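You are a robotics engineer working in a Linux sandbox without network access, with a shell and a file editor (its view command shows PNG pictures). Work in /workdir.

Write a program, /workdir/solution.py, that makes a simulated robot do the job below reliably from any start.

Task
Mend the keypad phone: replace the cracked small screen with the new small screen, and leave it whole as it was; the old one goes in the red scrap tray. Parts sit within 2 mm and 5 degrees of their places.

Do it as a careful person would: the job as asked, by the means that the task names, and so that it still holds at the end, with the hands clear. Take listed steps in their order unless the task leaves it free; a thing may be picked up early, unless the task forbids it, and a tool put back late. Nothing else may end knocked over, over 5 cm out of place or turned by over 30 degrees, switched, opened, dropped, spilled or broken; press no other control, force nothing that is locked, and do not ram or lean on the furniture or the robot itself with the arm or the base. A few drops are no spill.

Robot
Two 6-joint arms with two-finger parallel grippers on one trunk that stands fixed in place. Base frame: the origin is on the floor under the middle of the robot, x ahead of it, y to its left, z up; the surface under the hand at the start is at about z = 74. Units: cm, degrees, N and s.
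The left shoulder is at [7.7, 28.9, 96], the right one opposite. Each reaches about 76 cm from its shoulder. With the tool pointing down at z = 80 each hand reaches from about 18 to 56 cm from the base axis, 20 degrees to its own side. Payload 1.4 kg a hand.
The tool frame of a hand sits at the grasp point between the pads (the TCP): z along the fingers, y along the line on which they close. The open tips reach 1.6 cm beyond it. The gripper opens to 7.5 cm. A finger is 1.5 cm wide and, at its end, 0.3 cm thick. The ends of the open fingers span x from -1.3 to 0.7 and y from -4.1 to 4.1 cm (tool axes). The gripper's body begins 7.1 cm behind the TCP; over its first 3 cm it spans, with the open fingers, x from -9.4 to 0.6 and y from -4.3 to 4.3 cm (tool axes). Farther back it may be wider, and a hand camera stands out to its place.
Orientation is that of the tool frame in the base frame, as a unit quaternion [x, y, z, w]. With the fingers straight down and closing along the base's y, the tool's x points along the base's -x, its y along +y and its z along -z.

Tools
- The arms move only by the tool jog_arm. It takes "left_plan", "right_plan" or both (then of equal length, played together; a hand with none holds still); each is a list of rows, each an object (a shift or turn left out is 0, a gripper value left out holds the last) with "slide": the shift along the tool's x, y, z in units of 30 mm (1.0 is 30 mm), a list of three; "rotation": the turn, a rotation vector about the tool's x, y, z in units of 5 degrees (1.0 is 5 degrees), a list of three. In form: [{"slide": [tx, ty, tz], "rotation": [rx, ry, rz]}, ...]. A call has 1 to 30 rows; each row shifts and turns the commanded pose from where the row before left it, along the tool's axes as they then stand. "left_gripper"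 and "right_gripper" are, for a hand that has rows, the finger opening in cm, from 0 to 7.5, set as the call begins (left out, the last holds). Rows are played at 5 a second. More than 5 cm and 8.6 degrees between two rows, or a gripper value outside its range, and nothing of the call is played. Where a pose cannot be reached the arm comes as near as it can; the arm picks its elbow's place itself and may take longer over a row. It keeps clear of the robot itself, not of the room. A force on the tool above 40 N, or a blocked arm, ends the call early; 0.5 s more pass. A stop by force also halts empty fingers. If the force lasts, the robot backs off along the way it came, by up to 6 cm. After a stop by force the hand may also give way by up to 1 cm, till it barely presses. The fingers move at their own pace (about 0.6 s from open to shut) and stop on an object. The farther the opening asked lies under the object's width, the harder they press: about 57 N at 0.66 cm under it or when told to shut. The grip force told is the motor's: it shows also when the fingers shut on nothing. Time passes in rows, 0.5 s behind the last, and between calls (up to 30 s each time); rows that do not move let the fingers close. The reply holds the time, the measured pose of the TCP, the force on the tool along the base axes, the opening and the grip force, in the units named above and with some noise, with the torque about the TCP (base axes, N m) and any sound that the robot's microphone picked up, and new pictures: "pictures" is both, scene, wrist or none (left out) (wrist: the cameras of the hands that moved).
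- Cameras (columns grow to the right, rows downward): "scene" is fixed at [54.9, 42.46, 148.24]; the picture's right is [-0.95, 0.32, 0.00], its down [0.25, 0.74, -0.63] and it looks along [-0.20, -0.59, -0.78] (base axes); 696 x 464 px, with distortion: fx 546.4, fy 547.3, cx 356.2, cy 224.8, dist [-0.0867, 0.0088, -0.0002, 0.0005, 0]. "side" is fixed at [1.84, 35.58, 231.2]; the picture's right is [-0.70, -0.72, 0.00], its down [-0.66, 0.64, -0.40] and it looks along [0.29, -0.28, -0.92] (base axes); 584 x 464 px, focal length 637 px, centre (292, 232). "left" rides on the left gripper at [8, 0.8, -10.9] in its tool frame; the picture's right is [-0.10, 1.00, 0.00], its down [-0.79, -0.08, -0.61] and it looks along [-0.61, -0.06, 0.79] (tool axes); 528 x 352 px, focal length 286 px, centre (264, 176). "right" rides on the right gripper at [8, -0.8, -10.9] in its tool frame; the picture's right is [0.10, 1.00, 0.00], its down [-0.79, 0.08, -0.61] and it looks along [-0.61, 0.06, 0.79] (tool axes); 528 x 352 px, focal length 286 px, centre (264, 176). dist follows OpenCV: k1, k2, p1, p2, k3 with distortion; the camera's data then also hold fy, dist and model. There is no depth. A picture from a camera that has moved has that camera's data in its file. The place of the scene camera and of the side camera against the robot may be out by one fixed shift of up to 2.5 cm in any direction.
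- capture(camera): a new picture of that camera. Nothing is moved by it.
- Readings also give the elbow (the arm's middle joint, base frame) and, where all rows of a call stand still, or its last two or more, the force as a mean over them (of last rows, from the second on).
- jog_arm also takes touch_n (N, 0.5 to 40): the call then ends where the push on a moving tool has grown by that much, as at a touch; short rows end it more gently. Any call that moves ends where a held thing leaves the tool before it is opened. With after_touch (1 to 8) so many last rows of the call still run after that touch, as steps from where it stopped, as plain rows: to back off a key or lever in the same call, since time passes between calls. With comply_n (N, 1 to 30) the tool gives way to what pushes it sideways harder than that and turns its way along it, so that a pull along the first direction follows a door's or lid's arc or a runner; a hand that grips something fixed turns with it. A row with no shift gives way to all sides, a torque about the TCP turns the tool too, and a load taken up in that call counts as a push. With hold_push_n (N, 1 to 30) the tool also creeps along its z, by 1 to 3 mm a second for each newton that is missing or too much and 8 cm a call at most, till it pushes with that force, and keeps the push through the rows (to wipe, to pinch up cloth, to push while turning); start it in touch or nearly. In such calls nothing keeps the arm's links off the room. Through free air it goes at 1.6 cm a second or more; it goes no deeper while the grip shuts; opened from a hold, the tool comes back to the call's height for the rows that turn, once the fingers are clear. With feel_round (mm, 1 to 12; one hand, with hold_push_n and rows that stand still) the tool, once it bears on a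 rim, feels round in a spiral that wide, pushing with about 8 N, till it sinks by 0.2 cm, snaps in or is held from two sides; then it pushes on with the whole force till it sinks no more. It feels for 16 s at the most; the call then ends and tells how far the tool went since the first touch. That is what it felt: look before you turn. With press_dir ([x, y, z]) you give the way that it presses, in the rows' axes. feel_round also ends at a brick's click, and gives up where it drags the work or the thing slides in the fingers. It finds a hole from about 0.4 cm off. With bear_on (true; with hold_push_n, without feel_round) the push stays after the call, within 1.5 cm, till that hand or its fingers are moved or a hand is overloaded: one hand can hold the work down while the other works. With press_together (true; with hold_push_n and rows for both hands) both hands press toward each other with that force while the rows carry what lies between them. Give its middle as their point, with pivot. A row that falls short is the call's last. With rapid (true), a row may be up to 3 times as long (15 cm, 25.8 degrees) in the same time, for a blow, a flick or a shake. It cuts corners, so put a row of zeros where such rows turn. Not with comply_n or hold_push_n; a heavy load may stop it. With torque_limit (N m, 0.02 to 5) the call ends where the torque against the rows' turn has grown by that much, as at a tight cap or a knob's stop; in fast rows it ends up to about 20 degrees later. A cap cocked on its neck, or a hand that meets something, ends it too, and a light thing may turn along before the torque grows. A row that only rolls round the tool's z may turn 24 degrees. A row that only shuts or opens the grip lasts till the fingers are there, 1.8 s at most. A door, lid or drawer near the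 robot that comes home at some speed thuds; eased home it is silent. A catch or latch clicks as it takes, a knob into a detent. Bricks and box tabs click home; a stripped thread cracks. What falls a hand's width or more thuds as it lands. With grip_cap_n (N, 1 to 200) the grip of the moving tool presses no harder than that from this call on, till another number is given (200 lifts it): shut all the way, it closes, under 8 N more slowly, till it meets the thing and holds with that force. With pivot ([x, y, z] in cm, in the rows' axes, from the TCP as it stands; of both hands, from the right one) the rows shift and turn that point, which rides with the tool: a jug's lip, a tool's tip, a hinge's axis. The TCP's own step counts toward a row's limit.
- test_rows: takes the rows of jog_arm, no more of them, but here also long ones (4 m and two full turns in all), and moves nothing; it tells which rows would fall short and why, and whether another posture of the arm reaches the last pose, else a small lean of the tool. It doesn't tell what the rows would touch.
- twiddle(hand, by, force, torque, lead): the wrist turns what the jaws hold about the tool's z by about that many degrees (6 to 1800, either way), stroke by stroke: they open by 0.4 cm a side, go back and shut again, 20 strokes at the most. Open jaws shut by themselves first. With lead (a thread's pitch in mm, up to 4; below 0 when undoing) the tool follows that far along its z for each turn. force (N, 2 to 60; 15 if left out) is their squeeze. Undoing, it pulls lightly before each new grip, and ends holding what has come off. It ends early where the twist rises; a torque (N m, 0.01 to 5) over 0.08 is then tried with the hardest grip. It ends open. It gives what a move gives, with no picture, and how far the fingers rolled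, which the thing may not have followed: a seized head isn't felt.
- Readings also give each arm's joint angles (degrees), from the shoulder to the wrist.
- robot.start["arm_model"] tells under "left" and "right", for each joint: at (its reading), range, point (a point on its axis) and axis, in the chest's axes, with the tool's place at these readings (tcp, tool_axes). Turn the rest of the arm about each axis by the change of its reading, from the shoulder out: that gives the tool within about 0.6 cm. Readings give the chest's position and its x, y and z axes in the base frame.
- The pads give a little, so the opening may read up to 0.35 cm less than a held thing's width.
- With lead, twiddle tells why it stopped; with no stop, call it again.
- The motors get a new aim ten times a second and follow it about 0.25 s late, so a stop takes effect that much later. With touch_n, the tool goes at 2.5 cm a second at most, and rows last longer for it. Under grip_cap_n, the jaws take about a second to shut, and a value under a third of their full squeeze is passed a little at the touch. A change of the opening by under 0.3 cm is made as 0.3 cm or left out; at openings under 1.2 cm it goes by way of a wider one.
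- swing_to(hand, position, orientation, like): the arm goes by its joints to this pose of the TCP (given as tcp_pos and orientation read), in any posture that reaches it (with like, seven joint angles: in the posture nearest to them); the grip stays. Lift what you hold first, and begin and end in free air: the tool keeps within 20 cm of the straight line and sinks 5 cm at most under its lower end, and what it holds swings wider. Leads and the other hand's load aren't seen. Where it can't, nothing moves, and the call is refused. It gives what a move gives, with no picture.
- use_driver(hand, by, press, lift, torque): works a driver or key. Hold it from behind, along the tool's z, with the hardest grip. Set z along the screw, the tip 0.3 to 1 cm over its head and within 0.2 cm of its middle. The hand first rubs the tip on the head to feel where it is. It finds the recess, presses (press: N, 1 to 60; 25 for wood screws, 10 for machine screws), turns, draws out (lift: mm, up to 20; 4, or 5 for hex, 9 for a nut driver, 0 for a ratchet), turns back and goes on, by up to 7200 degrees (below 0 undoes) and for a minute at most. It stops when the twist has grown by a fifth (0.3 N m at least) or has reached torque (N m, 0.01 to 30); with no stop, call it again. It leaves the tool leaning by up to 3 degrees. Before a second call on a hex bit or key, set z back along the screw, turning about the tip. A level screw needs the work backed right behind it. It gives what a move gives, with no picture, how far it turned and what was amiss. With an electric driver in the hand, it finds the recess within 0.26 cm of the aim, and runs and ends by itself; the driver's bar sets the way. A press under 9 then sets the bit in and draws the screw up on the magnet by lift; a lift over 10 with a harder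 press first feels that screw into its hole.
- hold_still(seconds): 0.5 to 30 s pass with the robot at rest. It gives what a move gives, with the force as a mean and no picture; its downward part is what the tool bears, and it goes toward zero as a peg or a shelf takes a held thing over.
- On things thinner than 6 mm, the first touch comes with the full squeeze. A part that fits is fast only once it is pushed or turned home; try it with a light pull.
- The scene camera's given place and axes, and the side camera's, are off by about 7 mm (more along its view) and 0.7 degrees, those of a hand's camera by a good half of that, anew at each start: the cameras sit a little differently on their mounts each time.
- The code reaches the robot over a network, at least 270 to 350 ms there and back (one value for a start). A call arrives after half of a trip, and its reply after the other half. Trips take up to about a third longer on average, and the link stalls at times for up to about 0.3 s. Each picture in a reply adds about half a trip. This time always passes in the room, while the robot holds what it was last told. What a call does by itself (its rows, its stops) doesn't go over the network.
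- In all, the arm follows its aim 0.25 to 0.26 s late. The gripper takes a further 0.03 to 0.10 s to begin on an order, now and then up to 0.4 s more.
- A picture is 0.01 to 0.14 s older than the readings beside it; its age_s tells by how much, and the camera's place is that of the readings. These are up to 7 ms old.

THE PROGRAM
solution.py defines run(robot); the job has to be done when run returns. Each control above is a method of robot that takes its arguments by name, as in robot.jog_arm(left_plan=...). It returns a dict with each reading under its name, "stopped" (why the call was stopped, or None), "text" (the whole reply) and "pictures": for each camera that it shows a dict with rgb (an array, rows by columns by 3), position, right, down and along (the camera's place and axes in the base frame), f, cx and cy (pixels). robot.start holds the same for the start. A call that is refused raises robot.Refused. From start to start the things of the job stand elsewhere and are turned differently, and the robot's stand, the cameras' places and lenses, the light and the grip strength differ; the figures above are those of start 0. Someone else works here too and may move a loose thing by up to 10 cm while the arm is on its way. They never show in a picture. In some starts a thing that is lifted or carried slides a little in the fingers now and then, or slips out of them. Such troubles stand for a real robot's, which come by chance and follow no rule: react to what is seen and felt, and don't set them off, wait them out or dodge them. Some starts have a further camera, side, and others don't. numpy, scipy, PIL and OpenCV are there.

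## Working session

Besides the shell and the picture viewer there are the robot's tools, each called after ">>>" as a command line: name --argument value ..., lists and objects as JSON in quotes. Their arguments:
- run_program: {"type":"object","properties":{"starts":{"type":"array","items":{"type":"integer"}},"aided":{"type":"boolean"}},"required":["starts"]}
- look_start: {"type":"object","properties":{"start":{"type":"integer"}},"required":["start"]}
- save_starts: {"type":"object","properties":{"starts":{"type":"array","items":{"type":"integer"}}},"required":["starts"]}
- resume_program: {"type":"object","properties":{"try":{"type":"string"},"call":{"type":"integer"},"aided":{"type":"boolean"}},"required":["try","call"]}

Start 0 reads:
clock: 0.0
left_tcp_pos: [31.4, 11.59, 99.23]
left_orientation: [0.001, 1.0, 0.001, 0.001]
left_force: [0.2, 0.1, -0.2]
left_torque: [0.03, 0.0, -0.01]
left_width: 7.49
left_grasp_force: 0.0
left_joint angles: [31.8, 17.3, 0.0, 81.7, 80.9, 90.2, 31.7]
left_elbow: [14.4, 24.8, 121.19]
right_tcp_pos: [32.58, -22.35, 98.74]
right_orientation: [-0.002, 1.0, 0.003, 0.002]
right_force: [-0.1, 1.5, 0.8]
right_torque: [-0.01, 0.01, -0.01]
right_width: 7.49
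right_grasp_force: 0.0
right_joint angles: [13.8, 10.1, 0.0, 91.9, 77.8, 89.8, 13.6]
right_elbow: [12.39, -28.4, 122.0]
chest position: [0.01, -0.01, 96.0]
chest axes: [[1.0, 0.0, 0.0], [0.0, 1.0, 0.0], [0.0, 0.0, 1.0]]
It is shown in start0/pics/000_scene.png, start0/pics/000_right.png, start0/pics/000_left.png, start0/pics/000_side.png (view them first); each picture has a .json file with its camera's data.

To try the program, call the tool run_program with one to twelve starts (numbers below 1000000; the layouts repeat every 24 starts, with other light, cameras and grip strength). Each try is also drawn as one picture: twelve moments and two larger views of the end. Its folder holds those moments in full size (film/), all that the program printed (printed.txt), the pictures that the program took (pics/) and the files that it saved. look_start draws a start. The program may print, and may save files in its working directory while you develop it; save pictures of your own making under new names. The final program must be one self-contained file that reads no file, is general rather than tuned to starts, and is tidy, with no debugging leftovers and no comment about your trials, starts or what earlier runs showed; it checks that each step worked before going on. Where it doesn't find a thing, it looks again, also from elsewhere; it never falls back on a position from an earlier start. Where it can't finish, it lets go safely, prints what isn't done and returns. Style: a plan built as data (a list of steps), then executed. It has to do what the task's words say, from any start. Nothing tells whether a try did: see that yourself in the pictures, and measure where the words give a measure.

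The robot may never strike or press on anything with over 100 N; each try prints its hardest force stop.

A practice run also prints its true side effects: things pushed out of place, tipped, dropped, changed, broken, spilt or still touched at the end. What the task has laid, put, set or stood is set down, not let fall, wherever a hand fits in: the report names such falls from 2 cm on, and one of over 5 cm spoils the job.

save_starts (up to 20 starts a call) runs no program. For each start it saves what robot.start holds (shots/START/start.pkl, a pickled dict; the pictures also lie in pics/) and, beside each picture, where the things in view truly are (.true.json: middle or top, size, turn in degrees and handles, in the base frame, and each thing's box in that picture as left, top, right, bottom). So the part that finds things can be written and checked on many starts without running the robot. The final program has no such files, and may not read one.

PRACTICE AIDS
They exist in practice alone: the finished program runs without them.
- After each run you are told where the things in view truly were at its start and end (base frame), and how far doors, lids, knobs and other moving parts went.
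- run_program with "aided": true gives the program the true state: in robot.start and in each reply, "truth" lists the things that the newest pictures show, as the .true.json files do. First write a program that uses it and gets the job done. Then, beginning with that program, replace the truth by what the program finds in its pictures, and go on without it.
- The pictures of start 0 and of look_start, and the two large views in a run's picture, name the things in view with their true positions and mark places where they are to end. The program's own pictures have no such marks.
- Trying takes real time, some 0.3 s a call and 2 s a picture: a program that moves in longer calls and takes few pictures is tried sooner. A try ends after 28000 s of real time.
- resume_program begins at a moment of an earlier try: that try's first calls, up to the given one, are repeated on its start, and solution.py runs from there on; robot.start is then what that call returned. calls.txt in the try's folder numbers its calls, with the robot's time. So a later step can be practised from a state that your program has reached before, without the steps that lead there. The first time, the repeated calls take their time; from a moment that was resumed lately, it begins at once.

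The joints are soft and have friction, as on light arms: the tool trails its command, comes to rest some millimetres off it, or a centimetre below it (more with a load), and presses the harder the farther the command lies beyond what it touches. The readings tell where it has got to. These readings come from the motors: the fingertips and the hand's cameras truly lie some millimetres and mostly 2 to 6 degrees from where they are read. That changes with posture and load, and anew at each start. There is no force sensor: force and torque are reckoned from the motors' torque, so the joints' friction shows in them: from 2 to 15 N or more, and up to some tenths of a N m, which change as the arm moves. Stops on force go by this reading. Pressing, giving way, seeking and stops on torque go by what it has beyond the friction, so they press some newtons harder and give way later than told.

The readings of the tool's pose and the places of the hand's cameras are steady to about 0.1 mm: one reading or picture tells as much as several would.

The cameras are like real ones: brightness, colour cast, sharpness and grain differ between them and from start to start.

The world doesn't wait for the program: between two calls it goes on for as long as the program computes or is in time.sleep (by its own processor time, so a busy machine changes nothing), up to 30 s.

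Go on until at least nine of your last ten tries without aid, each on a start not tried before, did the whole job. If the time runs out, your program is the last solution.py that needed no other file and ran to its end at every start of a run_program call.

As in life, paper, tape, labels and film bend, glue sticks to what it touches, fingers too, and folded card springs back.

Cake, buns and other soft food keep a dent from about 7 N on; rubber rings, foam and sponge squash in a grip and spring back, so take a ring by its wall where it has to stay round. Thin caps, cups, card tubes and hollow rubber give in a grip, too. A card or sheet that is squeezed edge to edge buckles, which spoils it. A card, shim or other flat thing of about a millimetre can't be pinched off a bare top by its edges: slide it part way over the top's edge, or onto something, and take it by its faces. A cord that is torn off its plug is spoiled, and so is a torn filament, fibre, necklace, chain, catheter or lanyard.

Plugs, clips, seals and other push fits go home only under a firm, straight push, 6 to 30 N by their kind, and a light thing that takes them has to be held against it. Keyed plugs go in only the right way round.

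```bash
cd /workdir && ls -laR . | head -50 && cat start0/pics/*.json && nproc && python3 -V && pip list 2>/dev/null
```

```text
.:
total 16
drwxr-xr-x  4 agent agent 4096 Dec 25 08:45 .
drwxr-xr-x 22 root  root  4096 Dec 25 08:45 ..
drwxr-xr-x  2 agent agent 4096 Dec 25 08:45 pics
drwxr-xr-x  3 agent agent 4096 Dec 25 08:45 start0

./pics:
total 8
drwxr-xr-x 2 agent agent 4096 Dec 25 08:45 .
drwxr-xr-x 4 agent agent 4096 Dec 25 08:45 ..

./start0:
total 12
drwxr-xr-x 3 agent agent 4096 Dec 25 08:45 .
drwxr-xr-x 4 agent agent 4096 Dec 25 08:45 ..
drwxr-xr-x 2 agent agent 4096 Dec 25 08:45 pics

./start0/pics:
total 1484
drwxr-xr-x 2 agent agent   4096 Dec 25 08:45 .
drwxr-xr-x 3 agent agent   4096 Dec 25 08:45 ..
-rw-r--r-- 1 agent agent    193 Jan  1  1970 000_left.json
-rw-r--r-- 1 agent agent 276385 Jan  1  1970 000_left.png
-rw-r--r-- 1 agent agent    197 Jan  1  1970 000_right.json
-rw-r--r-- 1 agent agent 256403 Jan  1  1970 000_right.png
-rw-r--r-- 1 agent agent    271 Jan  1  1970 000_scene.json
-rw-r--r-- 1 agent agent 536613 Jan  1  1970 000_scene.png
-rw-r--r-- 1 agent agent    193 Jan  1  1970 000_side.json
-rw-r--r-- 1 agent agent 416284 Jan  1  1970 000_side.png
{"position": [23.4, 12.44, 110.15], "right": [0.0983, 0.9952, 0.002], "down": [0.786, -0.0789, 0.6132], "along": [0.6104, -0.0587, -0.7899], "f": 285.8, "cx": 264.0, "cy": 176.0, "age_s": 0.04}{"position": [24.68, -23.24, 109.52], "right": [-0.1011, 0.9948, 0.0044], "down": [0.7857, 0.0772, 0.6138], "along": [0.6104, 0.0655, -0.7894], "f": 285.8, "cx": 264.0, "cy": 176.0, "age_s": 0.047}{"position": [54.9, 42.46, 148.24], "right": [-0.9488, 0.316, 0.0], "down": [0.2462, 0.739, -0.6271], "along": [-0.1982, -0.595, -0.7789], "f": 546.4, "cx": 356.2, "cy": 224.8, "fy": 547.3, "dist": [-0.0867, 0.0088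, -0.0002, 0.0005, 0], "model": "radial", "age_s": 0.091}{"position": [1.84, 35.58, 231.2], "right": [-0.6969, -0.7172, 0.0], "down": [-0.6576, 0.639, -0.399], "along": [0.2862, -0.2781, -0.9169], "f": 637.4, "cx": 292.0, "cy": 232.0, "age_s": 0.108}2
Python 3.13.15
```

View /workdir/start0/pics/000_scene.png

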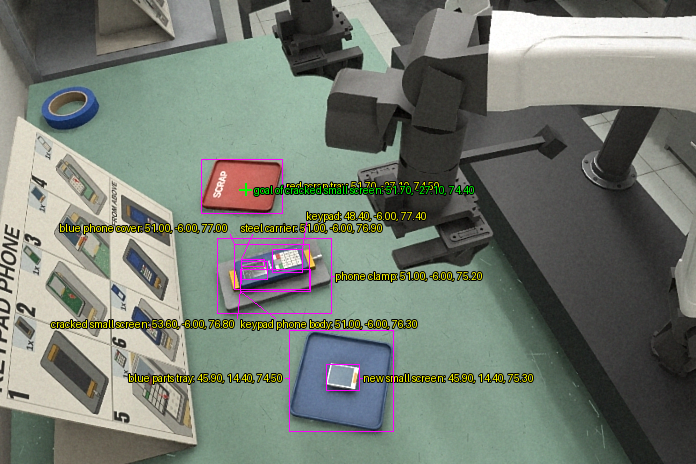

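View /workdir/start0/pics/000_right.png

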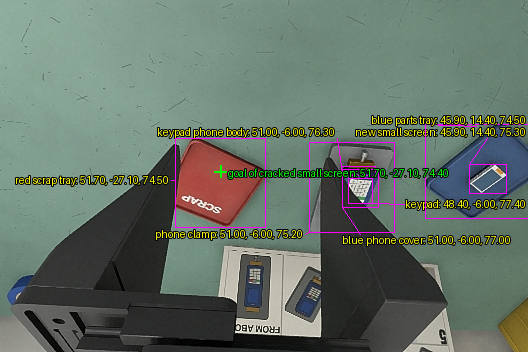

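View /workdir/start0/pics/000_left.png

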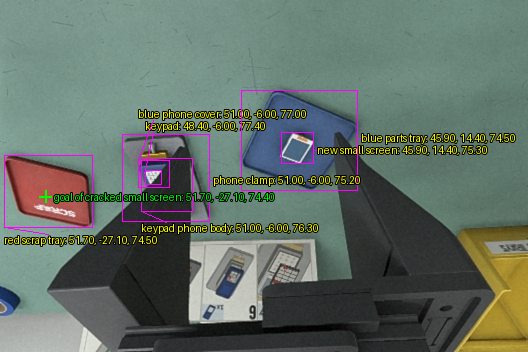

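View /workdir/start0/pics/000_side.png

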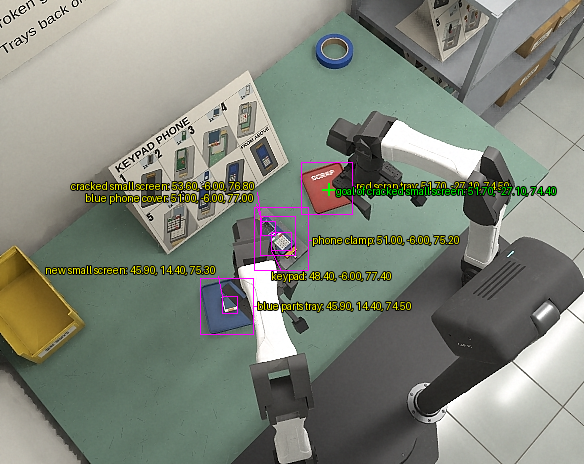

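>>> save_starts --starts '[0,1,2,3,4,5,6,7,8,9,10,11]'

```text
shots/0: start.pkl, pics/000_scene.true.json, pics/000_right.true.json, pics/000_left.true.json, pics/000_side.true.json
shots/1: start.pkl, pics/000_scene.true.json, pics/000_right.true.json, pics/000_left.true.json, pics/000_side.true.json
shots/2: start.pkl, pics/000_scene.true.json, pics/000_right.true.json, pics/000_left.true.json, pics/000_side.true.json
shots/3: start.pkl, pics/000_scene.true.json, pics/000_right.true.json, pics/000_left.true.json, pics/000_side.true.json
shots/4: start.pkl, pics/000_scene.true.json, pics/000_right.true.json, pics/000_left.true.json, pics/000_side.true.json
shots/5: start.pkl, pics/000_scene.true.json, pics/000_right.true.json, pics/000_left.true.json, pics/000_side.true.json
shots/6: start.pkl, pics/000_scene.true.json, pics/000_right.true.json, pics/000_left.true.json, pics/000_side.true.json
shots/7: start.pkl, pics/000_scene.true.json, pics/000_right.true.json, pics/000_left.true.json, pics/000_side.true.json
shots/8: start.pkl, pics/000_scene.true.json, pics/000_right.true.json, pics/000_left.true.json, pics/000_side.true.json
shots/9: start.pkl, pics/000_scene.true.json, pics/000_right.true.json, pics/000_left.true.json, pics/000_side.true.json
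shots/10: start.pkl, pics/000_scene.true.json, pics/000_right.true.json, pics/000_left.true.json, pics/000_side.true.json
shots/11: start.pkl, pics/000_scene.true.json, pics/000_right.true.json, pics/000_left.true.json, pics/000_side.true.json
```

>>> save_starts --starts '[12,13,14,15,16,17,18,19,20,21,22,23]'

```text
shots/12: start.pkl, pics/000_scene.true.json, pics/000_right.true.json, pics/000_left.true.json, pics/000_side.true.json
shots/13: start.pkl, pics/000_scene.true.json, pics/000_right.true.json, pics/000_left.true.json, pics/000_side.true.json
shots/14: start.pkl, pics/000_scene.true.json, pics/000_right.true.json, pics/000_left.true.json, pics/000_side.true.json
shots/15: start.pkl, pics/000_scene.true.json, pics/000_right.true.json, pics/000_left.true.json, pics/000_side.true.json
shots/16: start.pkl, pics/000_scene.true.json, pics/000_right.true.json, pics/000_left.true.json, pics/000_side.true.json
shots/17: start.pkl, pics/000_scene.true.json, pics/000_right.true.json, pics/000_left.true.json, pics/000_side.true.json
shots/18: start.pkl, pics/000_scene.true.json, pics/000_right.true.json, pics/000_left.true.json, pics/000_side.true.json
shots/19: start.pkl, pics/000_scene.true.json, pics/000_right.true.json, pics/000_left.true.json, pics/000_side.true.json
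shots/20: start.pkl, pics/000_scene.true.json, pics/000_right.true.json, pics/000_left.true.json, pics/000_side.true.json
shots/21: start.pkl, pics/000_scene.true.json, pics/000_right.true.json, pics/000_left.true.json, pics/000_side.true.json
shots/22: start.pkl, pics/000_scene.true.json, pics/000_right.true.json, pics/000_left.true.json, pics/000_side.true.json
shots/23: start.pkl, pics/000_scene.true.json, pics/000_right.true.json, pics/000_left.true.json, pics/000_side.true.json
```

```bash
cd /workdir && ls -R shots/0 && cat shots/0/pics/000_scene.true.json && python3 -c "
import pickle
s=pickle.load(open('shots/0/start.pkl','rb'))
for k,v in s.items():
    if k=='pictures':
        for c,p in v.items(): print(c,{a:(b.shape if a=='rgb' else b) for a,b in p.items()})
    else: print(k,':',v)
"
```

```text
shots/0:
pics
start.pkl

shots/0/pics:
000_left.json
000_left.png
000_left.true.json
000_right.json
000_right.png
000_right.true.json
000_scene.json
000_scene.png
000_scene.true.json
000_side.json
000_side.png
000_side.true.json
{"time_s": 0.0, "things": [{"name": "new small screen", "centre": [45.9, 14.4, 75.3], "size": [3.2, 4.1, 0.5], "yaw": -119.0, "tilt": 0, "foot_top_z": [75.1, 75.6], "box": [326, 364, 359, 390]}, {"name": "steel carrier", "centre": [51.0, -6.0, 76.9], "size": [4.1, 10.5, 0.8], "yaw": -90.0, "tilt": 0, "foot_top_z": [76.5, 77.3], "box": [241, 259, 264, 266]}, {"name": "keypad", "centre": [48.4, -6.0, 77.4], "size": [3.6, 4.6, 0.5], "yaw": -90.0, "tilt": 0, "foot_top_z": [77.1, 77.7], "box": [272, 249, 302, 272]}, {"name": "keypad phone body", "centre": [51.0, -6.0, 76.3], "size": [4.8, 11.2, 0.9], "yaw": -90.0, "tilt": 0, "foot_top_z": [75.8, 76.7], "box": [240, 269, 310, 291]}, {"name": "blue phone cover", "centre": [51.0, -6.0, 77.0], "size":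 [4.8, 11.2, 1.0], "yaw": -90.0, "tilt": 0, "foot_top_z": [76.5, 77.6], "box": [234, 244, 309, 289]}, {"name": "cracked small screen", "centre": [53.6, -6.0, 76.8], "size": [3.2, 4.1, 0.5], "yaw": -90.0, "tilt": 0, "foot_top_z": [76.5, 77.0], "box": [241, 261, 267, 279]}, {"name": "red scrap tray", "top": [51.7, -27.1, 74.4], "size": [11.4, 12.4], "yaw": -114.0}, {"name": "blue parts tray", "centre": [45.9, 14.4, 74.5], "size": [13.0, 13.0, 1.1], "yaw": -119.0, "tilt": 0, "foot_top_z": [74.0, 75.1], "box": [289, 330, 393, 431]}, {"name": "red scrap tray", "centre": [51.7, -27.1, 74.5], "size": [12.0, 13.0, 1.1], "yaw": -114.0, "tilt": 0, "foot_top_z": [74.0, 75.1], "box": [201, 159, 282, 213]}, {"name": "phone clamp", "centre": [51.0, -6.0, 75.2], "size": [9.0, 17.0, 2.4], "yaw": -90.0, "tilt": 0, "foot_top_z": [74.0, 76.3], "box": [217, 238, 331, 313]}]}stopped : None
text : clock: 0.0
left_tcp_pos: [31.4, 11.59, 99.23]
left_orientation: [0.001, 1.0, 0.001, 0.001]
left_force: [0.2, 0.1, -0.2]
left_torque: [0.03, 0.0, -0.01]
left_width: 7.49
left_grasp_force: 0.0
left_joint angles: [31.8, 17.3, 0.0, 81.7, 80.9, 90.2, 31.7]
left_elbow: [14.4, 24.8, 121.19]
right_tcp_pos: [32.58, -22.35, 98.74]
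right_orientation: [-0.002, 1.0, 0.003, 0.002]
right_force: [-0.1, 1.5, 0.8]
right_torque: [-0.01, 0.01, -0.01]
right_width: 7.49
right_grasp_force: 0.0
right_joint angles: [13.8, 10.1, 0.0, 91.9, 77.8, 89.8, 13.6]
right_elbow: [12.39, -28.4, 122.0]
chest position: [0.01, -0.01, 96.0]
chest axes: [[1.0, 0.0, 0.0], [0.0, 1.0, 0.0], [0.0, 0.0, 1.0]]
clock : 0.0
left_tcp_pos : [31.4, 11.59, 99.23]
left_orientation : [0.001, 1.0, 0.001, 0.001]
left_force : [0.2, 0.1, -0.2]
left_torque : [0.03, 0.0, -0.01]
left_width : 7.49
left_grasp_force : 0.0
left_joint angles : [31.8, 17.3, 0.0, 81.7, 80.9, 90.2, 31.7]
left_elbow : [14.4, 24.8, 121.19]
right_tcp_pos : [32.58, -22.35, 98.74]
right_orientation : [-0.002, 1.0, 0.003, 0.002]
right_force : [-0.1, 1.5, 0.8]
right_torque : [-0.01, 0.01, -0.01]
right_width : 7.49
right_grasp_force : 0.0
right_joint angles : [13.8, 10.1, 0.0, 91.9, 77.8, 89.8, 13.6]
right_elbow : [12.39, -28.4, 122.0]
chest position : [0.01, -0.01, 96.0]
chest axes : [[1.0, 0.0, 0.0], [0.0, 1.0, 0.0], [0.0, 0.0, 1.0]]
scene {'position': array([ 54.9 ,  42.46, 148.24]), 'right': array([-0.9488,  0.316 ,  0.    ]), 'down': array([ 0.2462,  0.739 , -0.6271]), 'along': array([-0.1982, -0.595 , -0.7789]), 'f': 546.4, 'cx': 356.2, 'cy': 224.8, 'fy': 547.3, 'dist': array([-0.0867,  0.0088, -0.0002,  0.0005,  0.    ]), 'model': 'radial', 'age_s': 0.091, 'rgb': (464, 696, 3)}
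right {'position': array([ 24.68, -23.24, 109.52]), 'right': array([-0.1011,  0.9948,  0.0044]), 'down': array([0.7857, 0.0772, 0.6138]), 'along': array([ 0.6104,  0.0655, -0.7894]), 'f': 285.8, 'cx': 264.0, 'cy': 176.0, 'age_s': 0.047, 'rgb': (352, 528, 3)}
left {'position': array([ 23.4 ,  12.44, 110.15]), 'right': array([0.0983, 0.9952, 0.002 ]), 'down': array([ 0.786 , -0.0789,  0.6132]), 'along': array([ 0.6104, -0.0587, -0.7899]), 'f': 285.8, 'cx': 264.0, 'cy': 176.0, 'age_s': 0.04, 'rgb': (352, 528, 3)}
side {'position': array([  1.84,  35.58, 231.2 ]), 'right': array([-0.6969, -0.7172,  0.    ]), 'down': array([-0.6576,  0.639 , -0.399 ]), 'along': array([ 0.2862, -0.2781, -0.9169]), 'f': 637.4, 'cx': 292.0, 'cy': 232.0, 'age_s': 0.108, 'rgb': (464, 584, 3)}
arm_model : {'left': {'at': [31.79, 17.32, 0.0, 81.71, 80.89, 90.16, 31.71], 'range': [[-148.0, 173.0], [-88.0, 118.0], [0.0, 0.0], [2.0, 175.0], [-88.0, 88.0], [2.0, 178.0], [-118.0, 118.0]], 'point': [[6.0, 30.0, -4.09], [7.7, 28.94, 0.0], [7.7, 28.94, 0.0], [14.38, 24.8, 25.2], [35.75, 11.56, 27.28], [39.11, 9.48, 19.88], [35.77, 11.56, 16.35]], 'axis': [[0.0, 0.0, -1.0], [0.5268, 0.85, 0.0], [0.0, 0.0, 0.0], [0.5268, 0.85, 0.0], [0.5268, 0.85, 0.0], [0.85, -0.5268, 0.0012], [-0.0025, -0.0016, 1.0]], 'slides': [False, False, False, False, False, False, False], 'tcp': [31.4, 11.59, 3.24], 'tool_axes': [[-1.0, 0.0014, -0.0025], [0.0014, 1.0, 0.0017], [0.0025, 0.0016, -1.0]]}, 'right': {'at': [13.79, 10.06, 0.0, 91.91, 77.83, 89.78, 13.62], 'range': [[-148.0, 173.0], [-88.0, 118.0], [0.0, 0.0], [2.0, 175.0], [-88.0, 88.0], [2.0, 178.0], [-118.0, 118.0]], 'point': [[6.0, -30.0, -4.09], [7.94, -29.52, 0.0], [7.94, -29.52, 0.0], [12.42, -28.42, 25.99], [36.9, -22.41, 26.79], [40.77, -21.47, 19.4], [36.94, -22.39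, 15.86]], 'axis': [[0.0, 0.0, 1.0], [-0.2383, 0.9712, 0.0], [0.0, 0.0, 0.0], [-0.2383, 0.9712, 0.0], [-0.2383, 0.9712, 0.0], [-0.9712, -0.2383, -0.0036], [0.0026, 0.0046, -1.0]], 'slides': [False, False, False, False, False, False, False], 'tcp': [32.57, -22.35, 2.74], 'tool_axes': [[-1.0, -0.0029, -0.0026], [-0.0029, 1.0, 0.0046], [0.0026, 0.0046, -1.0]]}}
```

```bash
cd /workdir && cat > lay.py <<'E'
import json,pickle,glob,os
for i in range(24):
    th={}
    for f in glob.glob(f'shots/{i}/pics/*.true.json'):
        for t in json.load(open(f))['things']:
            if 'centre' in t: th[t['name']]=t
    s=pickle.load(open(f'shots/{i}/start.pkl','rb'))
    print(i,list(s['pictures']), s['pictures']['scene']['position'],s['pictures']['scene']['f'], s['pictures']['left']['f'],s['left_tcp_pos'],s['right_tcp_pos'], s['chest position'])
    for n in sorted(th): print('    ',n,th[n]['centre'],th[n]['size'],th[n]['yaw'],th[n]['foot_top_z'])
E
python3 lay.py
```

```text
0 ['scene', 'right', 'left', 'side'] [ 54.9   42.46 148.24] 546.4 285.8 [31.4, 11.59, 99.23] [32.58, -22.35, 98.74] [0.01, -0.01, 96.0]
     blue parts tray [45.9, 14.4, 74.5] [13.0, 13.0, 1.1] -119.0 [74.0, 75.1]
     blue phone cover [51.0, -6.0, 77.0] [4.8, 11.2, 1.0] -90.0 [76.5, 77.6]
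     cracked small screen [53.6, -6.0, 76.8] [3.2, 4.1, 0.5] -90.0 [76.5, 77.0]
     keypad [48.4, -6.0, 77.4] [3.6, 4.6, 0.5] -90.0 [77.1, 77.7]
     keypad phone body [51.0, -6.0, 76.3] [4.8, 11.2, 0.9] -90.0 [75.8, 76.7]
     new small screen [45.9, 14.4, 75.3] [3.2, 4.1, 0.5] -119.0 [75.1, 75.6]
     phone clamp [51.0, -6.0, 75.2] [9.0, 17.0, 2.4] -90.0 [74.0, 76.3]
     red scrap tray [51.7, -27.1, 74.5] [12.0, 13.0, 1.1] -114.0 [74.0, 75.1]
     steel carrier [51.0, -6.0, 76.9] [4.1, 10.5, 0.8] -90.0 [76.5, 77.3]
1 ['scene', 'right', 'left', 'side'] [ 28.79 -49.43 150.2 ] 524.4 285.8 [28.42, 17.5, 101.41] [26.43, -6.98, 101.78] [-0.02, 0.01, 96.0]
     blue parts tray [45.0, 26.5, 74.5] [13.0, 13.0, 1.1] -55.0 [74.0, 75.1]
     blue phone cover [51.0, 4.0, 77.0] [4.8, 11.2, 1.0] -90.0 [76.5, 77.6]
     cracked small screen [53.6, 4.0, 76.8] [3.2, 4.1, 0.5] -90.0 [76.5, 77.0]
     keypad [48.4, 4.0, 77.4] [3.6, 4.6, 0.5] -90.0 [77.1, 77.7]
     keypad phone body [51.0, 4.0, 76.3] [4.8, 11.2, 0.9] -90.0 [75.8, 76.7]
     new small screen [45.0, 26.5, 75.3] [3.2, 4.1, 0.5] -55.0 [75.1, 75.6]
     phone clamp [51.0, 4.0, 75.2] [9.0, 17.0, 2.4] -90.0 [74.0, 76.3]
     red scrap tray [49.3, -20.8, 74.5] [12.0, 13.0, 1.1] -79.0 [74.0, 75.1]
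     steel carrier [51.0, 4.0, 76.9] [4.1, 10.5, 0.8] -90.0 [76.5, 77.3]
2 ['scene', 'right', 'left', 'side'] [ 27.1   19.5  161.15] 518.7 285.8 [25.95, 8.79, 101.46] [29.05, -16.49, 102.48] [0.0, 0.01, 96.01]
     blue parts tray [48.9, 16.2, 74.5] [13.0, 13.0, 1.1] -94.0 [74.0, 75.1]
     blue phone cover [51.0, -6.0, 77.0] [4.8, 11.2, 1.0] -90.0 [76.5, 77.6]
     cracked small screen [53.6, -6.0, 76.8] [3.2, 4.1, 0.5] -90.0 [76.5, 77.0]
     keypad [48.4, -6.0, 77.4] [3.6, 4.6, 0.5] -90.0 [77.1, 77.7]
     keypad phone body [51.0, -6.0, 76.3] [4.8, 11.2, 0.9] -90.0 [75.8, 76.7]
     new small screen [48.9, 16.2, 75.3] [3.2, 4.1, 0.5] -94.0 [75.1, 75.6]
     phone clamp [51.0, -6.0, 75.2] [9.0, 17.0, 2.4] -90.0 [74.0, 76.3]
     red scrap tray [50.2, -19.7, 74.5] [12.0, 13.0, 1.1] -78.0 [74.0, 75.1]
     steel carrier [51.0, -6.0, 76.9] [4.1, 10.5, 0.8] -90.0 [76.5, 77.3]
3 ['scene', 'right', 'left', 'side'] [ 19.91  36.91 145.1 ] 585.5 285.8 [25.99, 8.67, 101.57] [35.18, -24.37, 96.05] [-0.01, 0.0, 95.99]
     blue parts tray [50.0, 12.0, 74.5] [13.0, 13.0, 1.1] -100.0 [74.0, 75.1]
     blue phone cover [51.0, -6.0, 77.0] [4.8, 11.2, 1.0] -90.0 [76.5, 77.6]
     cracked small screen [53.6, -6.0, 76.8] [3.2, 4.1, 0.5] -90.0 [76.5, 77.0]
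     keypad [48.4, -6.0, 77.4] [3.6, 4.6, 0.5] -90.0 [77.1, 77.7]
     keypad phone body [51.0, -6.0, 76.3] [4.8, 11.2, 0.9] -90.0 [75.8, 76.7]
     new small screen [50.0, 12.0, 75.3] [3.2, 4.1, 0.5] -100.0 [75.1, 75.6]
     phone clamp [51.0, -6.0, 75.2] [9.0, 17.0, 2.4] -90.0 [74.0, 76.3]
     red scrap tray [55.5, -26.9, 74.5] [12.0, 13.0, 1.1] -91.0 [74.0, 75.1]
     steel carrier [51.0, -6.0, 76.9] [4.1, 10.5, 0.8] -90.0 [76.5, 77.3]
4 ['scene', 'right', 'left', 'side'] [  6.9  -80.92 144.54] 586.3 285.8 [33.4, 21.22, 98.83] [26.8, -5.46, 98.26] [0.01, 0.01, 96.0]
     blue parts tray [46.1, 28.3, 74.5] [13.0, 13.0, 1.1] -105.0 [74.0, 75.1]
     blue phone cover [51.0, 9.0, 77.0] [4.8, 11.2, 1.0] -90.0 [76.5, 77.6]
     cracked small screen [53.6, 9.0, 76.8] [3.2, 4.1, 0.5] -90.0 [76.5, 77.0]
     keypad [48.4, 9.0, 77.4] [3.6, 4.6, 0.5] -90.0 [77.1, 77.7]
     keypad phone body [51.0, 9.0, 76.3] [4.8, 11.2, 0.9] -90.0 [75.8, 76.7]
     new small screen [46.1, 28.3, 75.3] [3.2, 4.1, 0.5] -105.0 [75.1, 75.6]
     phone clamp [51.0, 9.0, 75.2] [9.0, 17.0, 2.4] -90.0 [74.0, 76.3]
     red scrap tray [52.9, -7.7, 74.5] [12.0, 13.0, 1.1] -94.0 [74.0, 75.1]
     steel carrier [51.0, 9.0, 76.9] [4.1, 10.5, 0.8] -90.0 [76.5, 77.3]
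5 ['scene', 'right', 'left', 'side'] [ 24.79 -62.16 129.48] 586.3 285.8 [30.69, 13.11, 98.54] [25.96, -8.39, 101.64] [0.01, -0.01, 96.0]
     blue parts tray [48.8, 18.1, 74.5] [13.0, 13.0, 1.1] -85.0 [74.0, 75.1]
     blue phone cover [51.0, 4.0, 77.0] [4.8, 11.2, 1.0] -90.0 [76.5, 77.6]
     cracked small screen [53.6, 4.0, 76.8] [3.2, 4.1, 0.5] -90.0 [76.5, 77.0]
     keypad [48.4, 4.0, 77.4] [3.6, 4.6, 0.5] -90.0 [77.1, 77.7]
     keypad phone body [51.0, 4.0, 76.3] [4.8, 11.2, 0.9] -90.0 [75.8, 76.7]
     new small screen [48.8, 18.1, 75.3] [3.2, 4.1, 0.5] -85.0 [75.1, 75.6]
     phone clamp [51.0, 4.0, 75.2] [9.0, 17.0, 2.4] -90.0 [74.0, 76.3]
     red scrap tray [53.1, -16.7, 74.5] [12.0, 13.0, 1.1] -80.0 [74.0, 75.1]
     steel carrier [51.0, 4.0, 76.9] [4.1, 10.5, 0.8] -90.0 [76.5, 77.3]
6 ['scene', 'right', 'left', 'side'] [ 15.93 -82.79 145.75] 586.3 285.8 [37.2, 25.48, 96.05] [27.13, -3.09, 98.64] [-0.0, 0.01, 96.0]
     blue parts tray [49.3, 38.7, 74.5] [13.0, 13.0, 1.1] -103.0 [74.0, 75.1]
     blue phone cover [51.0, 14.0, 77.0] [4.8, 11.2, 1.0] -90.0 [76.5, 77.6]
     cracked small screen [53.6, 14.0, 76.8] [3.2, 4.1, 0.5] -90.0 [76.5, 77.0]
     keypad [48.4, 14.0, 77.4] [3.6, 4.6, 0.5] -90.0 [77.1, 77.7]
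     keypad phone body [51.0, 14.0, 76.3] [4.8, 11.2, 0.9] -90.0 [75.8, 76.7]
     keypad phone leaflet [77.2, 18.4, 87.3] [42.0, 19.3, 26.5] -83.0 [74.0, 100.5]
     new small screen [49.3, 38.7, 75.3] [3.2, 4.1, 0.5] -103.0 [75.1, 75.6]
     phone clamp [51.0, 14.0, 75.2] [9.0, 17.0, 2.4] -90.0 [74.0, 76.3]
     red scrap tray [52.6, -9.0, 74.5] [12.0, 13.0, 1.1] -114.0 [74.0, 75.1]
     steel carrier [51.0, 14.0, 76.9] [4.1, 10.5, 0.8] -90.0 [76.5, 77.3]
7 ['scene', 'right', 'left', 'side'] [ -2.28 -87.77 144.78] 586.3 285.8 [34.38, 19.09, 96.06] [30.97, -12.49, 96.09] [0.01, 0.01, 96.0]
     blue parts tray [55.1, 19.1, 74.5] [13.0, 13.0, 1.1] -103.0 [74.0, 75.1]
     blue phone cover [51.0, 4.0, 77.0] [4.8, 11.2, 1.0] -90.0 [76.5, 77.6]
     cracked small screen [53.6, 4.0, 76.8] [3.2, 4.1, 0.5] -90.0 [76.5, 77.0]
     keypad [48.4, 4.0, 77.4] [3.6, 4.6, 0.5] -90.0 [77.1, 77.7]
     keypad phone body [51.0, 4.0, 76.3] [4.8, 11.2, 0.9] -90.0 [75.8, 76.7]
     keypad phone leaflet [74.9, 9.1, 87.3] [42.0, 19.3, 26.5] -90.0 [74.0, 100.5]
     new small screen [55.1, 19.1, 75.3] [3.2, 4.1, 0.5] -103.0 [75.1, 75.6]
     phone clamp [51.0, 4.0, 75.2] [9.0, 17.0, 2.4] -90.0 [74.0, 76.3]
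     red scrap tray [50.2, -18.0, 74.5] [12.0, 13.0, 1.1] -62.0 [74.0, 75.1]
     steel carrier [51.0, 4.0, 76.9] [4.1, 10.5, 0.8] -90.0 [76.5, 77.3]
8 ['scene', 'right', 'left', 'side'] [  72.76 -117.34  192.43] 586.3 285.8 [31.46, 11.19, 96.06] [36.63, -24.66, 96.06] [-0.0, 0.0, 96.02]
     blue parts tray [49.8, 17.9, 74.5] [13.0, 13.0, 1.1] -69.0 [74.0, 75.1]
     blue phone cover [51.0, -6.0, 77.0] [4.8, 11.2, 1.0] -90.0 [76.5, 77.6]
     cracked small screen [53.6, -6.0, 76.8] [3.2, 4.1, 0.5] -90.0 [76.5, 77.0]
     keypad [48.4, -6.0, 77.4] [3.6, 4.6, 0.5] -90.0 [77.1, 77.7]
     keypad phone body [51.0, -6.0, 76.3] [4.8, 11.2, 0.9] -90.0 [75.8, 76.7]
     new small screen [49.8, 17.9, 75.3] [3.2, 4.1, 0.5] -69.0 [75.1, 75.6]
     phone clamp [51.0, -6.0, 75.2] [9.0, 17.0, 2.4] -90.0 [74.0, 76.3]
     red scrap tray [52.2, -25.2, 74.5] [12.0, 13.0, 1.1] -119.0 [74.0, 75.1]
     steel carrier [51.0, -6.0, 76.9] [4.1, 10.5, 0.8] -90.0 [76.5, 77.3]
9 ['scene', 'right', 'left', 'side'] [ 36.45  48.8  151.95] 562.5 285.8 [30.53, 13.5, 100.23] [26.18, -7.7, 100.49] [-0.0, 0.01, 96.02]
     blue parts tray [49.4, 22.6, 74.5] [13.0, 13.0, 1.1] -69.0 [74.0, 75.1]
     blue phone cover [51.0, 4.0, 77.0] [4.8, 11.2, 1.0] -90.0 [76.5, 77.6]
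     cracked small screen [53.6, 4.0, 76.8] [3.2, 4.1, 0.5] -90.0 [76.5, 77.0]
     keypad [48.4, 4.0, 77.4] [3.6, 4.6, 0.5] -90.0 [77.1, 77.7]
     keypad phone body [51.0, 4.0, 76.3] [4.8, 11.2, 0.9] -90.0 [75.8, 76.7]
     new small screen [49.4, 22.6, 75.3] [3.2, 4.1, 0.5] -69.0 [75.1, 75.6]
     phone clamp [51.0, 4.0, 75.2] [9.0, 17.0, 2.4] -90.0 [74.0, 76.3]
     red scrap tray [44.8, -17.0, 74.5] [12.0, 13.0, 1.1] -57.0 [74.0, 75.1]
     steel carrier [51.0, 4.0, 76.9] [4.1, 10.5, 0.8] -90.0 [76.5, 77.3]
10 ['scene', 'right', 'left', 'side'] [ 30.85  57.47 140.18] 555.2 285.8 [31.68, 23.69, 98.68] [32.18, -8.94, 96.04] [-0.0, -0.0, 96.01]
     blue parts tray [53.6, 24.8, 74.5] [13.0, 13.0, 1.1] -110.0 [74.0, 75.1]
     blue phone cover [51.0, 9.0, 77.0] [4.8, 11.2, 1.0] -90.0 [76.5, 77.6]
     cracked small screen [53.6, 9.0, 76.8] [3.2, 4.1, 0.5] -90.0 [76.5, 77.0]
     keypad [48.4, 9.0, 77.4] [3.6, 4.6, 0.5] -90.0 [77.1, 77.7]
     keypad phone body [51.0, 9.0, 76.3] [4.8, 11.2, 0.9] -90.0 [75.8, 76.7]
     new small screen [53.6, 24.8, 75.3] [3.2, 4.1, 0.5] -110.0 [75.1, 75.6]
     phone clamp [51.0, 9.0, 75.2] [9.0, 17.0, 2.4] -90.0 [74.0, 76.3]
     red scrap tray [52.7, -14.4, 74.5] [12.0, 13.0, 1.1] -61.0 [74.0, 75.1]
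     steel carrier [51.0, 9.0, 76.9] [4.1, 10.5, 0.8] -90.0 [76.5, 77.3]
11 ['scene', 'right', 'left', 'side'] [ 79.81  22.55 154.08] 534.0 285.8 [30.96, 12.68, 95.84] [34.85, -18.65, 96.02] [-0.0, -0.0, 95.99]
     blue parts tray [56.6, 14.2, 74.5] [13.0, 13.0, 1.1] -106.0 [74.0, 75.1]
     blue phone cover [51.0, -6.0, 77.0] [4.8, 11.2, 1.0] -90.0 [76.5, 77.6]
     cracked small screen [53.6, -6.0, 76.8] [3.2, 4.1, 0.5] -90.0 [76.5, 77.0]
     keypad [48.4, -6.0, 77.4] [3.6, 4.6, 0.5] -90.0 [77.1, 77.7]
     keypad phone body [51.0, -6.0, 76.3] [4.8, 11.2, 0.9] -90.0 [75.8, 76.7]
     new small screen [56.6, 14.2, 75.3] [3.2, 4.1, 0.5] -106.0 [75.1, 75.6]
     phone clamp [51.0, -6.0, 75.2] [9.0, 17.0, 2.4] -90.0 [74.0, 76.3]
     red scrap tray [45.7, -20.4, 74.5] [12.0, 13.0, 1.1] -83.0 [74.0, 75.1]
12 ['scene', 'right', 'left', 'side'] [ 70.31 -31.13 147.66] 532.3 285.8 [29.84, 25.85, 98.63] [26.57, -6.24, 98.26] [-0.0, 0.01, 95.99]
     blue parts tray [50.0, 27.4, 74.5] [13.0, 13.0, 1.1] -94.0 [74.0, 75.1]
     blue phone cover [51.0, 14.0, 77.0] [4.8, 11.2, 1.0] -90.0 [76.5, 77.6]
     cracked small screen [53.6, 14.0, 76.8] [3.2, 4.1, 0.5] -90.0 [76.5, 77.0]
     keypad [48.4, 14.0, 77.4] [3.6, 4.6, 0.5] -90.0 [77.1, 77.7]
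     keypad phone body [51.0, 14.0, 76.3] [4.8, 11.2, 0.9] -90.0 [75.8, 76.7]
     new small screen [50.0, 27.4, 75.3] [3.2, 4.1, 0.5] -94.0 [75.1, 75.6]
     phone clamp [51.0, 14.0, 75.2] [9.0, 17.0, 2.4] -90.0 [74.0, 76.3]
     red scrap tray [45.8, -1.9, 74.5] [12.0, 13.0, 1.1] -120.0 [74.0, 75.1]
     steel carrier [51.0, 14.0, 76.9] [4.1, 10.5, 0.8] -90.0 [76.5, 77.3]
13 ['scene', 'right', 'left', 'side'] [ 38.66 -67.45 137.76] 501.2 285.8 [25.33, 10.12, 101.28] [30.47, -13.63, 98.46] [0.0, 0.0, 96.01]
     blue parts tray [51.3, 19.2, 74.5] [13.0, 13.0, 1.1] -65.0 [74.0, 75.1]
     blue phone cover [51.0, -6.0, 77.0] [4.8, 11.2, 1.0] -90.0 [76.5, 77.6]
     cracked small screen [53.6, -6.0, 76.8] [3.2, 4.1, 0.5] -90.0 [76.5, 77.0]
     keypad [48.4, -6.0, 77.4] [3.6, 4.6, 0.5] -90.0 [77.1, 77.7]
     keypad phone body [51.0, -6.0, 76.3] [4.8, 11.2, 0.9] -90.0 [75.8, 76.7]
     new small screen [51.3, 19.2, 75.3] [3.2, 4.1, 0.5] -65.0 [75.1, 75.6]
     phone clamp [51.0, -6.0, 75.2] [9.0, 17.0, 2.4] -90.0 [74.0, 76.3]
     red scrap tray [49.8, -26.9, 74.5] [12.0, 13.0, 1.1] -109.0 [74.0, 75.1]
     steel carrier [51.0, -6.0, 76.9] [4.1, 10.5, 0.8] -90.0 [76.5, 77.3]
14 ['scene', 'right', 'left', 'side'] [ 25.91 -52.75 138.24] 586.7 285.8 [30.16, 14.11, 96.04] [26.64, -5.87, 96.04] [-0.0, -0.01, 96.0]
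     blue parts tray [47.6, 28.7, 74.5] [13.0, 13.0, 1.1] -79.0 [74.0, 75.1]
     blue phone cover [51.0, 4.0, 77.0] [4.8, 11.2, 1.0] -90.0 [76.5, 77.6]
     cracked small screen [53.6, 4.0, 76.8] [3.2, 4.1, 0.5] -90.0 [76.5, 77.0]
     keypad [48.4, 4.0, 77.4] [3.6, 4.6, 0.5] -90.0 [77.1, 77.7]
     keypad phone body [51.0, 4.0, 76.3] [4.8, 11.2, 0.9] -90.0 [75.8, 76.7]
     new small screen [47.6, 28.7, 75.3] [3.2, 4.1, 0.5] -79.0 [75.1, 75.6]
     phone clamp [51.0, 4.0, 75.2] [9.0, 17.0, 2.4] -90.0 [74.0, 76.3]
     red scrap tray [52.4, -13.2, 74.5] [12.0, 13.0, 1.1] -82.0 [74.0, 75.1]
     steel carrier [51.0, 4.0, 76.9] [4.1, 10.5, 0.8] -90.0 [76.5, 77.3]
15 ['scene', 'right', 'left', 'side'] [ 33.98  69.59 138.28] 549.3 285.8 [32.25, 22.99, 96.03] [27.3, -2.37, 98.37] [-0.01, 0.0, 96.01]
     blue parts tray [50.4, 33.0, 74.5] [13.0, 13.0, 1.1] -94.0 [74.0, 75.1]
     blue phone cover [56.0, 14.0, 77.0] [4.8, 11.2, 1.0] -90.0 [76.5, 77.6]
     cracked small screen [58.6, 14.0, 76.8] [3.2, 4.1, 0.5] -90.0 [76.5, 77.0]
     keypad [53.4, 14.0, 77.4] [3.6, 4.6, 0.5] -90.0 [77.1, 77.7]
     keypad phone body [56.0, 14.0, 76.3] [4.8, 11.2, 0.9] -90.0 [75.8, 76.7]
     new small screen [50.4, 33.0, 75.3] [3.2, 4.1, 0.5] -94.0 [75.1, 75.6]
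     phone clamp [56.0, 14.0, 75.2] [9.0, 17.0, 2.4] -90.0 [74.0, 76.3]
     red scrap tray [51.2, -8.2, 74.5] [12.0, 13.0, 1.1] -73.0 [74.0, 75.1]
     steel carrier [56.0, 14.0, 76.9] [4.1, 10.5, 0.8] -90.0 [76.5, 77.3]
16 ['scene', 'right', 'left', 'side'] [ 75.13  38.29 151.05] 480.7 285.8 [29.86, 14.92, 102.51] [31.16, -12.12, 96.06] [0.0, -0.0, 96.01]
     blue parts tray [56.2, 22.8, 74.5] [13.0, 13.0, 1.1] -76.0 [74.0, 75.1]
     blue phone cover [51.0, 4.0, 77.0] [4.8, 11.2, 1.0] -90.0 [76.5, 77.6]
     cracked small screen [53.6, 4.0, 76.8] [3.2, 4.1, 0.5] -90.0 [76.5, 77.0]
     keypad [48.4, 4.0, 77.4] [3.6, 4.6, 0.5] -90.0 [77.1, 77.7]
     keypad phone body [51.0, 4.0, 76.3] [4.8, 11.2, 0.9] -90.0 [75.8, 76.7]
     new small screen [56.2, 22.8, 75.3] [3.2, 4.1, 0.5] -76.0 [75.1, 75.6]
     phone clamp [51.0, 4.0, 75.2] [9.0, 17.0, 2.4] -90.0 [74.0, 76.3]
     red scrap tray [48.7, -14.0, 74.5] [12.0, 13.0, 1.1] -79.0 [74.0, 75.1]
     steel carrier [51.0, 4.0, 76.9] [4.1, 10.5, 0.8] -90.0 [76.5, 77.3]
17 ['scene', 'right', 'left', 'side'] [ 23.73  65.59 134.97] 586.3 285.8 [33.84, 20.37, 96.02] [27.12, -3.15, 96.06] [-0.0, 0.0, 96.0]
     blue parts tray [46.9, 26.3, 74.5] [13.0, 13.0, 1.1] -124.0 [74.0, 75.1]
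     blue phone cover [51.0, 9.0, 77.0] [4.8, 11.2, 1.0] -90.0 [76.5, 77.6]
     cracked small screen [53.6, 9.0, 76.8] [3.2, 4.1, 0.5] -90.0 [76.5, 77.0]
     keypad [48.4, 9.0, 77.4] [3.6, 4.6, 0.5] -90.0 [77.1, 77.7]
     keypad phone body [51.0, 9.0, 76.3] [4.8, 11.2, 0.9] -90.0 [75.8, 76.7]
     new small screen [46.9, 26.3, 75.3] [3.2, 4.1, 0.5] -124.0 [75.1, 75.6]
     phone clamp [51.0, 9.0, 75.2] [9.0, 17.0, 2.4] -90.0 [74.0, 76.3]
     red scrap tray [46.9, -6.9, 74.5] [12.0, 13.0, 1.1] -67.0 [74.0, 75.1]
     steel carrier [51.0, 9.0, 76.9] [4.1, 10.5, 0.8] -90.0 [76.5, 77.3]
18 ['scene', 'right', 'left', 'side'] [-57.02 -84.46 169.96] 586.3 285.8 [31.51, 11.26, 96.04] [30.09, -14.43, 100.33] [-0.01, 0.02, 95.99]
     blue parts tray [47.8, 19.2, 74.5] [13.0, 13.0, 1.1] -91.0 [74.0, 75.1]
     blue phone cover [51.0, -6.0, 77.0] [4.8, 11.2, 1.0] -90.0 [76.5, 77.6]
     cracked small screen [53.6, -6.0, 76.8] [3.2, 4.1, 0.5] -90.0 [76.5, 77.0]
     keypad [48.4, -6.0, 77.4] [3.6, 4.6, 0.5] -90.0 [77.1, 77.7]
     keypad phone body [51.0, -6.0, 76.3] [4.8, 11.2, 0.9] -90.0 [75.8, 76.7]
     new small screen [47.8, 19.2, 75.3] [3.2, 4.1, 0.5] -91.0 [75.1, 75.6]
     phone clamp [51.0, -6.0, 75.2] [9.0, 17.0, 2.4] -90.0 [74.0, 76.3]
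     red scrap tray [46.3, -24.1, 74.5] [12.0, 13.0, 1.1] -92.0 [74.0, 75.1]
     steel carrier [51.0, -6.0, 76.9] [4.1, 10.5, 0.8] -90.0 [76.5, 77.3]
19 ['scene', 'right', 'left', 'side'] [ 22.39 -41.16 140.34] 586.3 285.8 [35.16, 27.17, 96.02] [27.21, -2.51, 96.06] [0.0, -0.01, 96.0]
     blue parts tray [44.9, 39.1, 74.5] [13.0, 13.0, 1.1] -118.0 [74.0, 75.1]
     blue phone cover [51.0, 14.0, 77.0] [4.8, 11.2, 1.0] -90.0 [76.5, 77.6]
     cracked small screen [53.6, 14.0, 76.8] [3.2, 4.1, 0.5] -90.0 [76.5, 77.0]
     keypad [48.4, 14.0, 77.4] [3.6, 4.6, 0.5] -90.0 [77.1, 77.7]
     keypad phone body [51.0, 14.0, 76.3] [4.8, 11.2, 0.9] -90.0 [75.8, 76.7]
     keypad phone leaflet [78.1, 21.2, 87.3] [42.0, 19.3, 26.5] -88.0 [74.0, 100.5]
     new small screen [44.9, 39.1, 75.3] [3.2, 4.1, 0.5] -118.0 [75.1, 75.6]
     phone clamp [51.0, 14.0, 75.2] [9.0, 17.0, 2.4] -90.0 [74.0, 76.3]
     red scrap tray [54.5, -3.9, 74.5] [12.0, 13.0, 1.1] -82.0 [74.0, 75.1]
     steel carrier [51.0, 14.0, 76.9] [4.1, 10.5, 0.8] -90.0 [76.5, 77.3]
20 ['scene', 'right', 'left', 'side'] [ 19.73  43.1  143.57] 585.3 285.8 [25.54, 9.77, 100.46] [35.88, -22.0, 96.06] [0.02, -0.0, 95.98]
     blue parts tray [43.9, 15.8, 74.5] [13.0, 13.0, 1.1] -73.0 [74.0, 75.1]
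     blue phone cover [51.0, -6.0, 77.0] [4.8, 11.2, 1.0] -90.0 [76.5, 77.6]
     cracked small screen [53.6, -6.0, 76.8] [3.2, 4.1, 0.5] -90.0 [76.5, 77.0]
     keypad [48.4, -6.0, 77.4] [3.6, 4.6, 0.5] -90.0 [77.1, 77.7]
     keypad phone body [51.0, -6.0, 76.3] [4.8, 11.2, 0.9] -90.0 [75.8, 76.7]
     new small screen [43.9, 15.8, 75.3] [3.2, 4.1, 0.5] -73.0 [75.1, 75.6]
     phone clamp [51.0, -6.0, 75.2] [9.0, 17.0, 2.4] -90.0 [74.0, 76.3]
     red scrap tray [48.6, -31.1, 74.5] [12.0, 13.0, 1.1] -62.0 [74.0, 75.1]
     steel carrier [51.0, -6.0, 76.9] [4.1, 10.5, 0.8] -90.0 [76.5, 77.3]
21 ['scene', 'right', 'left', 'side'] [ 21.16  52.51 144.82] 586.3 285.8 [30.19, 14.24, 99.16] [31.41, -11.08, 96.09] [-0.0, 0.0, 96.0]
     blue parts tray [47.5, 23.8, 74.5] [13.0, 13.0, 1.1] -72.0 [74.0, 75.1]
     blue phone cover [51.0, 4.0, 77.0] [4.8, 11.2, 1.0] -90.0 [76.5, 77.6]
     cracked small screen [53.6, 4.0, 76.8] [3.2, 4.1, 0.5] -90.0 [76.5, 77.0]
     keypad [48.4, 4.0, 77.4] [3.6, 4.6, 0.5] -90.0 [77.1, 77.7]
     keypad phone body [51.0, 4.0, 76.3] [4.8, 11.2, 0.9] -90.0 [75.8, 76.7]
     new small screen [47.5, 23.8, 75.3] [3.2, 4.1, 0.5] -72.0 [75.1, 75.6]
     phone clamp [51.0, 4.0, 75.2] [9.0, 17.0, 2.4] -90.0 [74.0, 76.3]
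     red scrap tray [51.9, -21.3, 74.5] [12.0, 13.0, 1.1] -76.0 [74.0, 75.1]
     steel carrier [51.0, 4.0, 76.9] [4.1, 10.5, 0.8] -90.0 [76.5, 77.3]
22 ['scene', 'right', 'left', 'side'] [ 65.72  44.39 147.07] 505.0 285.8 [31.02, 12.28, 96.04] [35.03, -18.16, 96.02] [-0.01, 0.01, 96.02]
     blue parts tray [50.6, 20.0, 74.5] [13.0, 13.0, 1.1] -123.0 [74.0, 75.1]
     blue phone cover [51.0, -6.0, 77.0] [4.8, 11.2, 1.0] -90.0 [76.5, 77.6]
     cracked small screen [53.6, -6.0, 76.8] [3.2, 4.1, 0.5] -90.0 [76.5, 77.0]
     keypad [48.4, -6.0, 77.4] [3.6, 4.6, 0.5] -90.0 [77.1, 77.7]
     keypad phone body [51.0, -6.0, 76.3] [4.8, 11.2, 0.9] -90.0 [75.8, 76.7]
     new small screen [50.6, 20.0, 75.3] [3.2, 4.1, 0.5] -123.0 [75.1, 75.6]
     phone clamp [51.0, -6.0, 75.2] [9.0, 17.0, 2.4] -90.0 [74.0, 76.3]
     red scrap tray [52.0, -25.3, 74.5] [12.0, 13.0, 1.1] -91.0 [74.0, 75.1]
     steel carrier [51.0, -6.0, 76.9] [4.1, 10.5, 0.8] -90.0 [76.5, 77.3]
23 ['scene', 'right', 'left', 'side'] [ 31.37  56.24 134.32] 584.5 285.8 [28.74, 16.95, 98.43] [30.71, -13.1, 98.68] [-0.01, 0.01, 95.99]
     blue parts tray [48.8, 19.7, 74.5] [13.0, 13.0, 1.1] -64.0 [74.0, 75.1]
     blue phone cover [51.0, 4.0, 77.0] [4.8, 11.2, 1.0] -90.0 [76.5, 77.6]
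     cracked small screen [53.6, 4.0, 76.8] [3.2, 4.1, 0.5] -90.0 [76.5, 77.0]
     keypad [48.4, 4.0, 77.4] [3.6, 4.6, 0.5] -90.0 [77.1, 77.7]
     keypad phone body [51.0, 4.0, 76.3] [4.8, 11.2, 0.9] -90.0 [75.8, 76.7]
     new small screen [48.8, 19.7, 75.3] [3.2, 4.1, 0.5] -64.0 [75.1, 75.6]
     phone clamp [51.0, 4.0, 75.2] [9.0, 17.0, 2.4] -90.0 [74.0, 76.3]
     red scrap tray [48.9, -16.8, 74.5] [12.0, 13.0, 1.1] -118.0 [74.0, 75.1]
     steel carrier [51.0, 4.0, 76.9] [4.1, 10.5, 0.8] -90.0 [76.5, 77.3]
```

```bash
cd /workdir && python3 -c "
import pickle,cv2,numpy as np
ims=[]
for i in range(24):
    s=pickle.load(open(f'shots/{i}/start.pkl','rb'))
    im=s['pictures']['scene']['rgb'][:,:,::-1].copy()
    print(i,im.shape,s['pictures']['left']['rgb'].shape)
    im=cv2.resize(im,(696,464))
    cv2.putText(im,str(i),(10,30),0,1,(0,255,255),2)
    ims.append(im)
for k in range(4):
    cv2.imwrite(f'pics/m{k}.png',np.vstack([np.hstack(ims[k*6+r*3:k*6+r*3+3]) for r in range(2)]))
"
```

```text
0 (464, 696, 3) (352, 528, 3)
1 (464, 696, 3) (352, 528, 3)
2 (464, 696, 3) (352, 528, 3)
3 (464, 696, 3) (352, 528, 3)
4 (464, 696, 3) (352, 528, 3)
5 (464, 696, 3) (352, 528, 3)
6 (464, 696, 3) (352, 528, 3)
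7 (464, 696, 3) (352, 528, 3)
8 (464, 696, 3) (352, 528, 3)
9 (464, 696, 3) (352, 528, 3)
10 (464, 696, 3) (352, 528, 3)
11 (464, 696, 3) (352, 528, 3)
12 (464, 696, 3) (352, 528, 3)
13 (464, 696, 3) (352, 528, 3)
14 (464, 696, 3) (352, 528, 3)
15 (464, 696, 3) (352, 528, 3)
16 (464, 696, 3) (352, 528, 3)
17 (464, 696, 3) (352, 528, 3)
18 (464, 696, 3) (352, 528, 3)
19 (464, 696, 3) (352, 528, 3)
20 (464, 696, 3) (352, 528, 3)
21 (464, 696, 3) (352, 528, 3)
22 (464, 696, 3) (352, 528, 3)
23 (464, 696, 3) (352, 528, 3)
```

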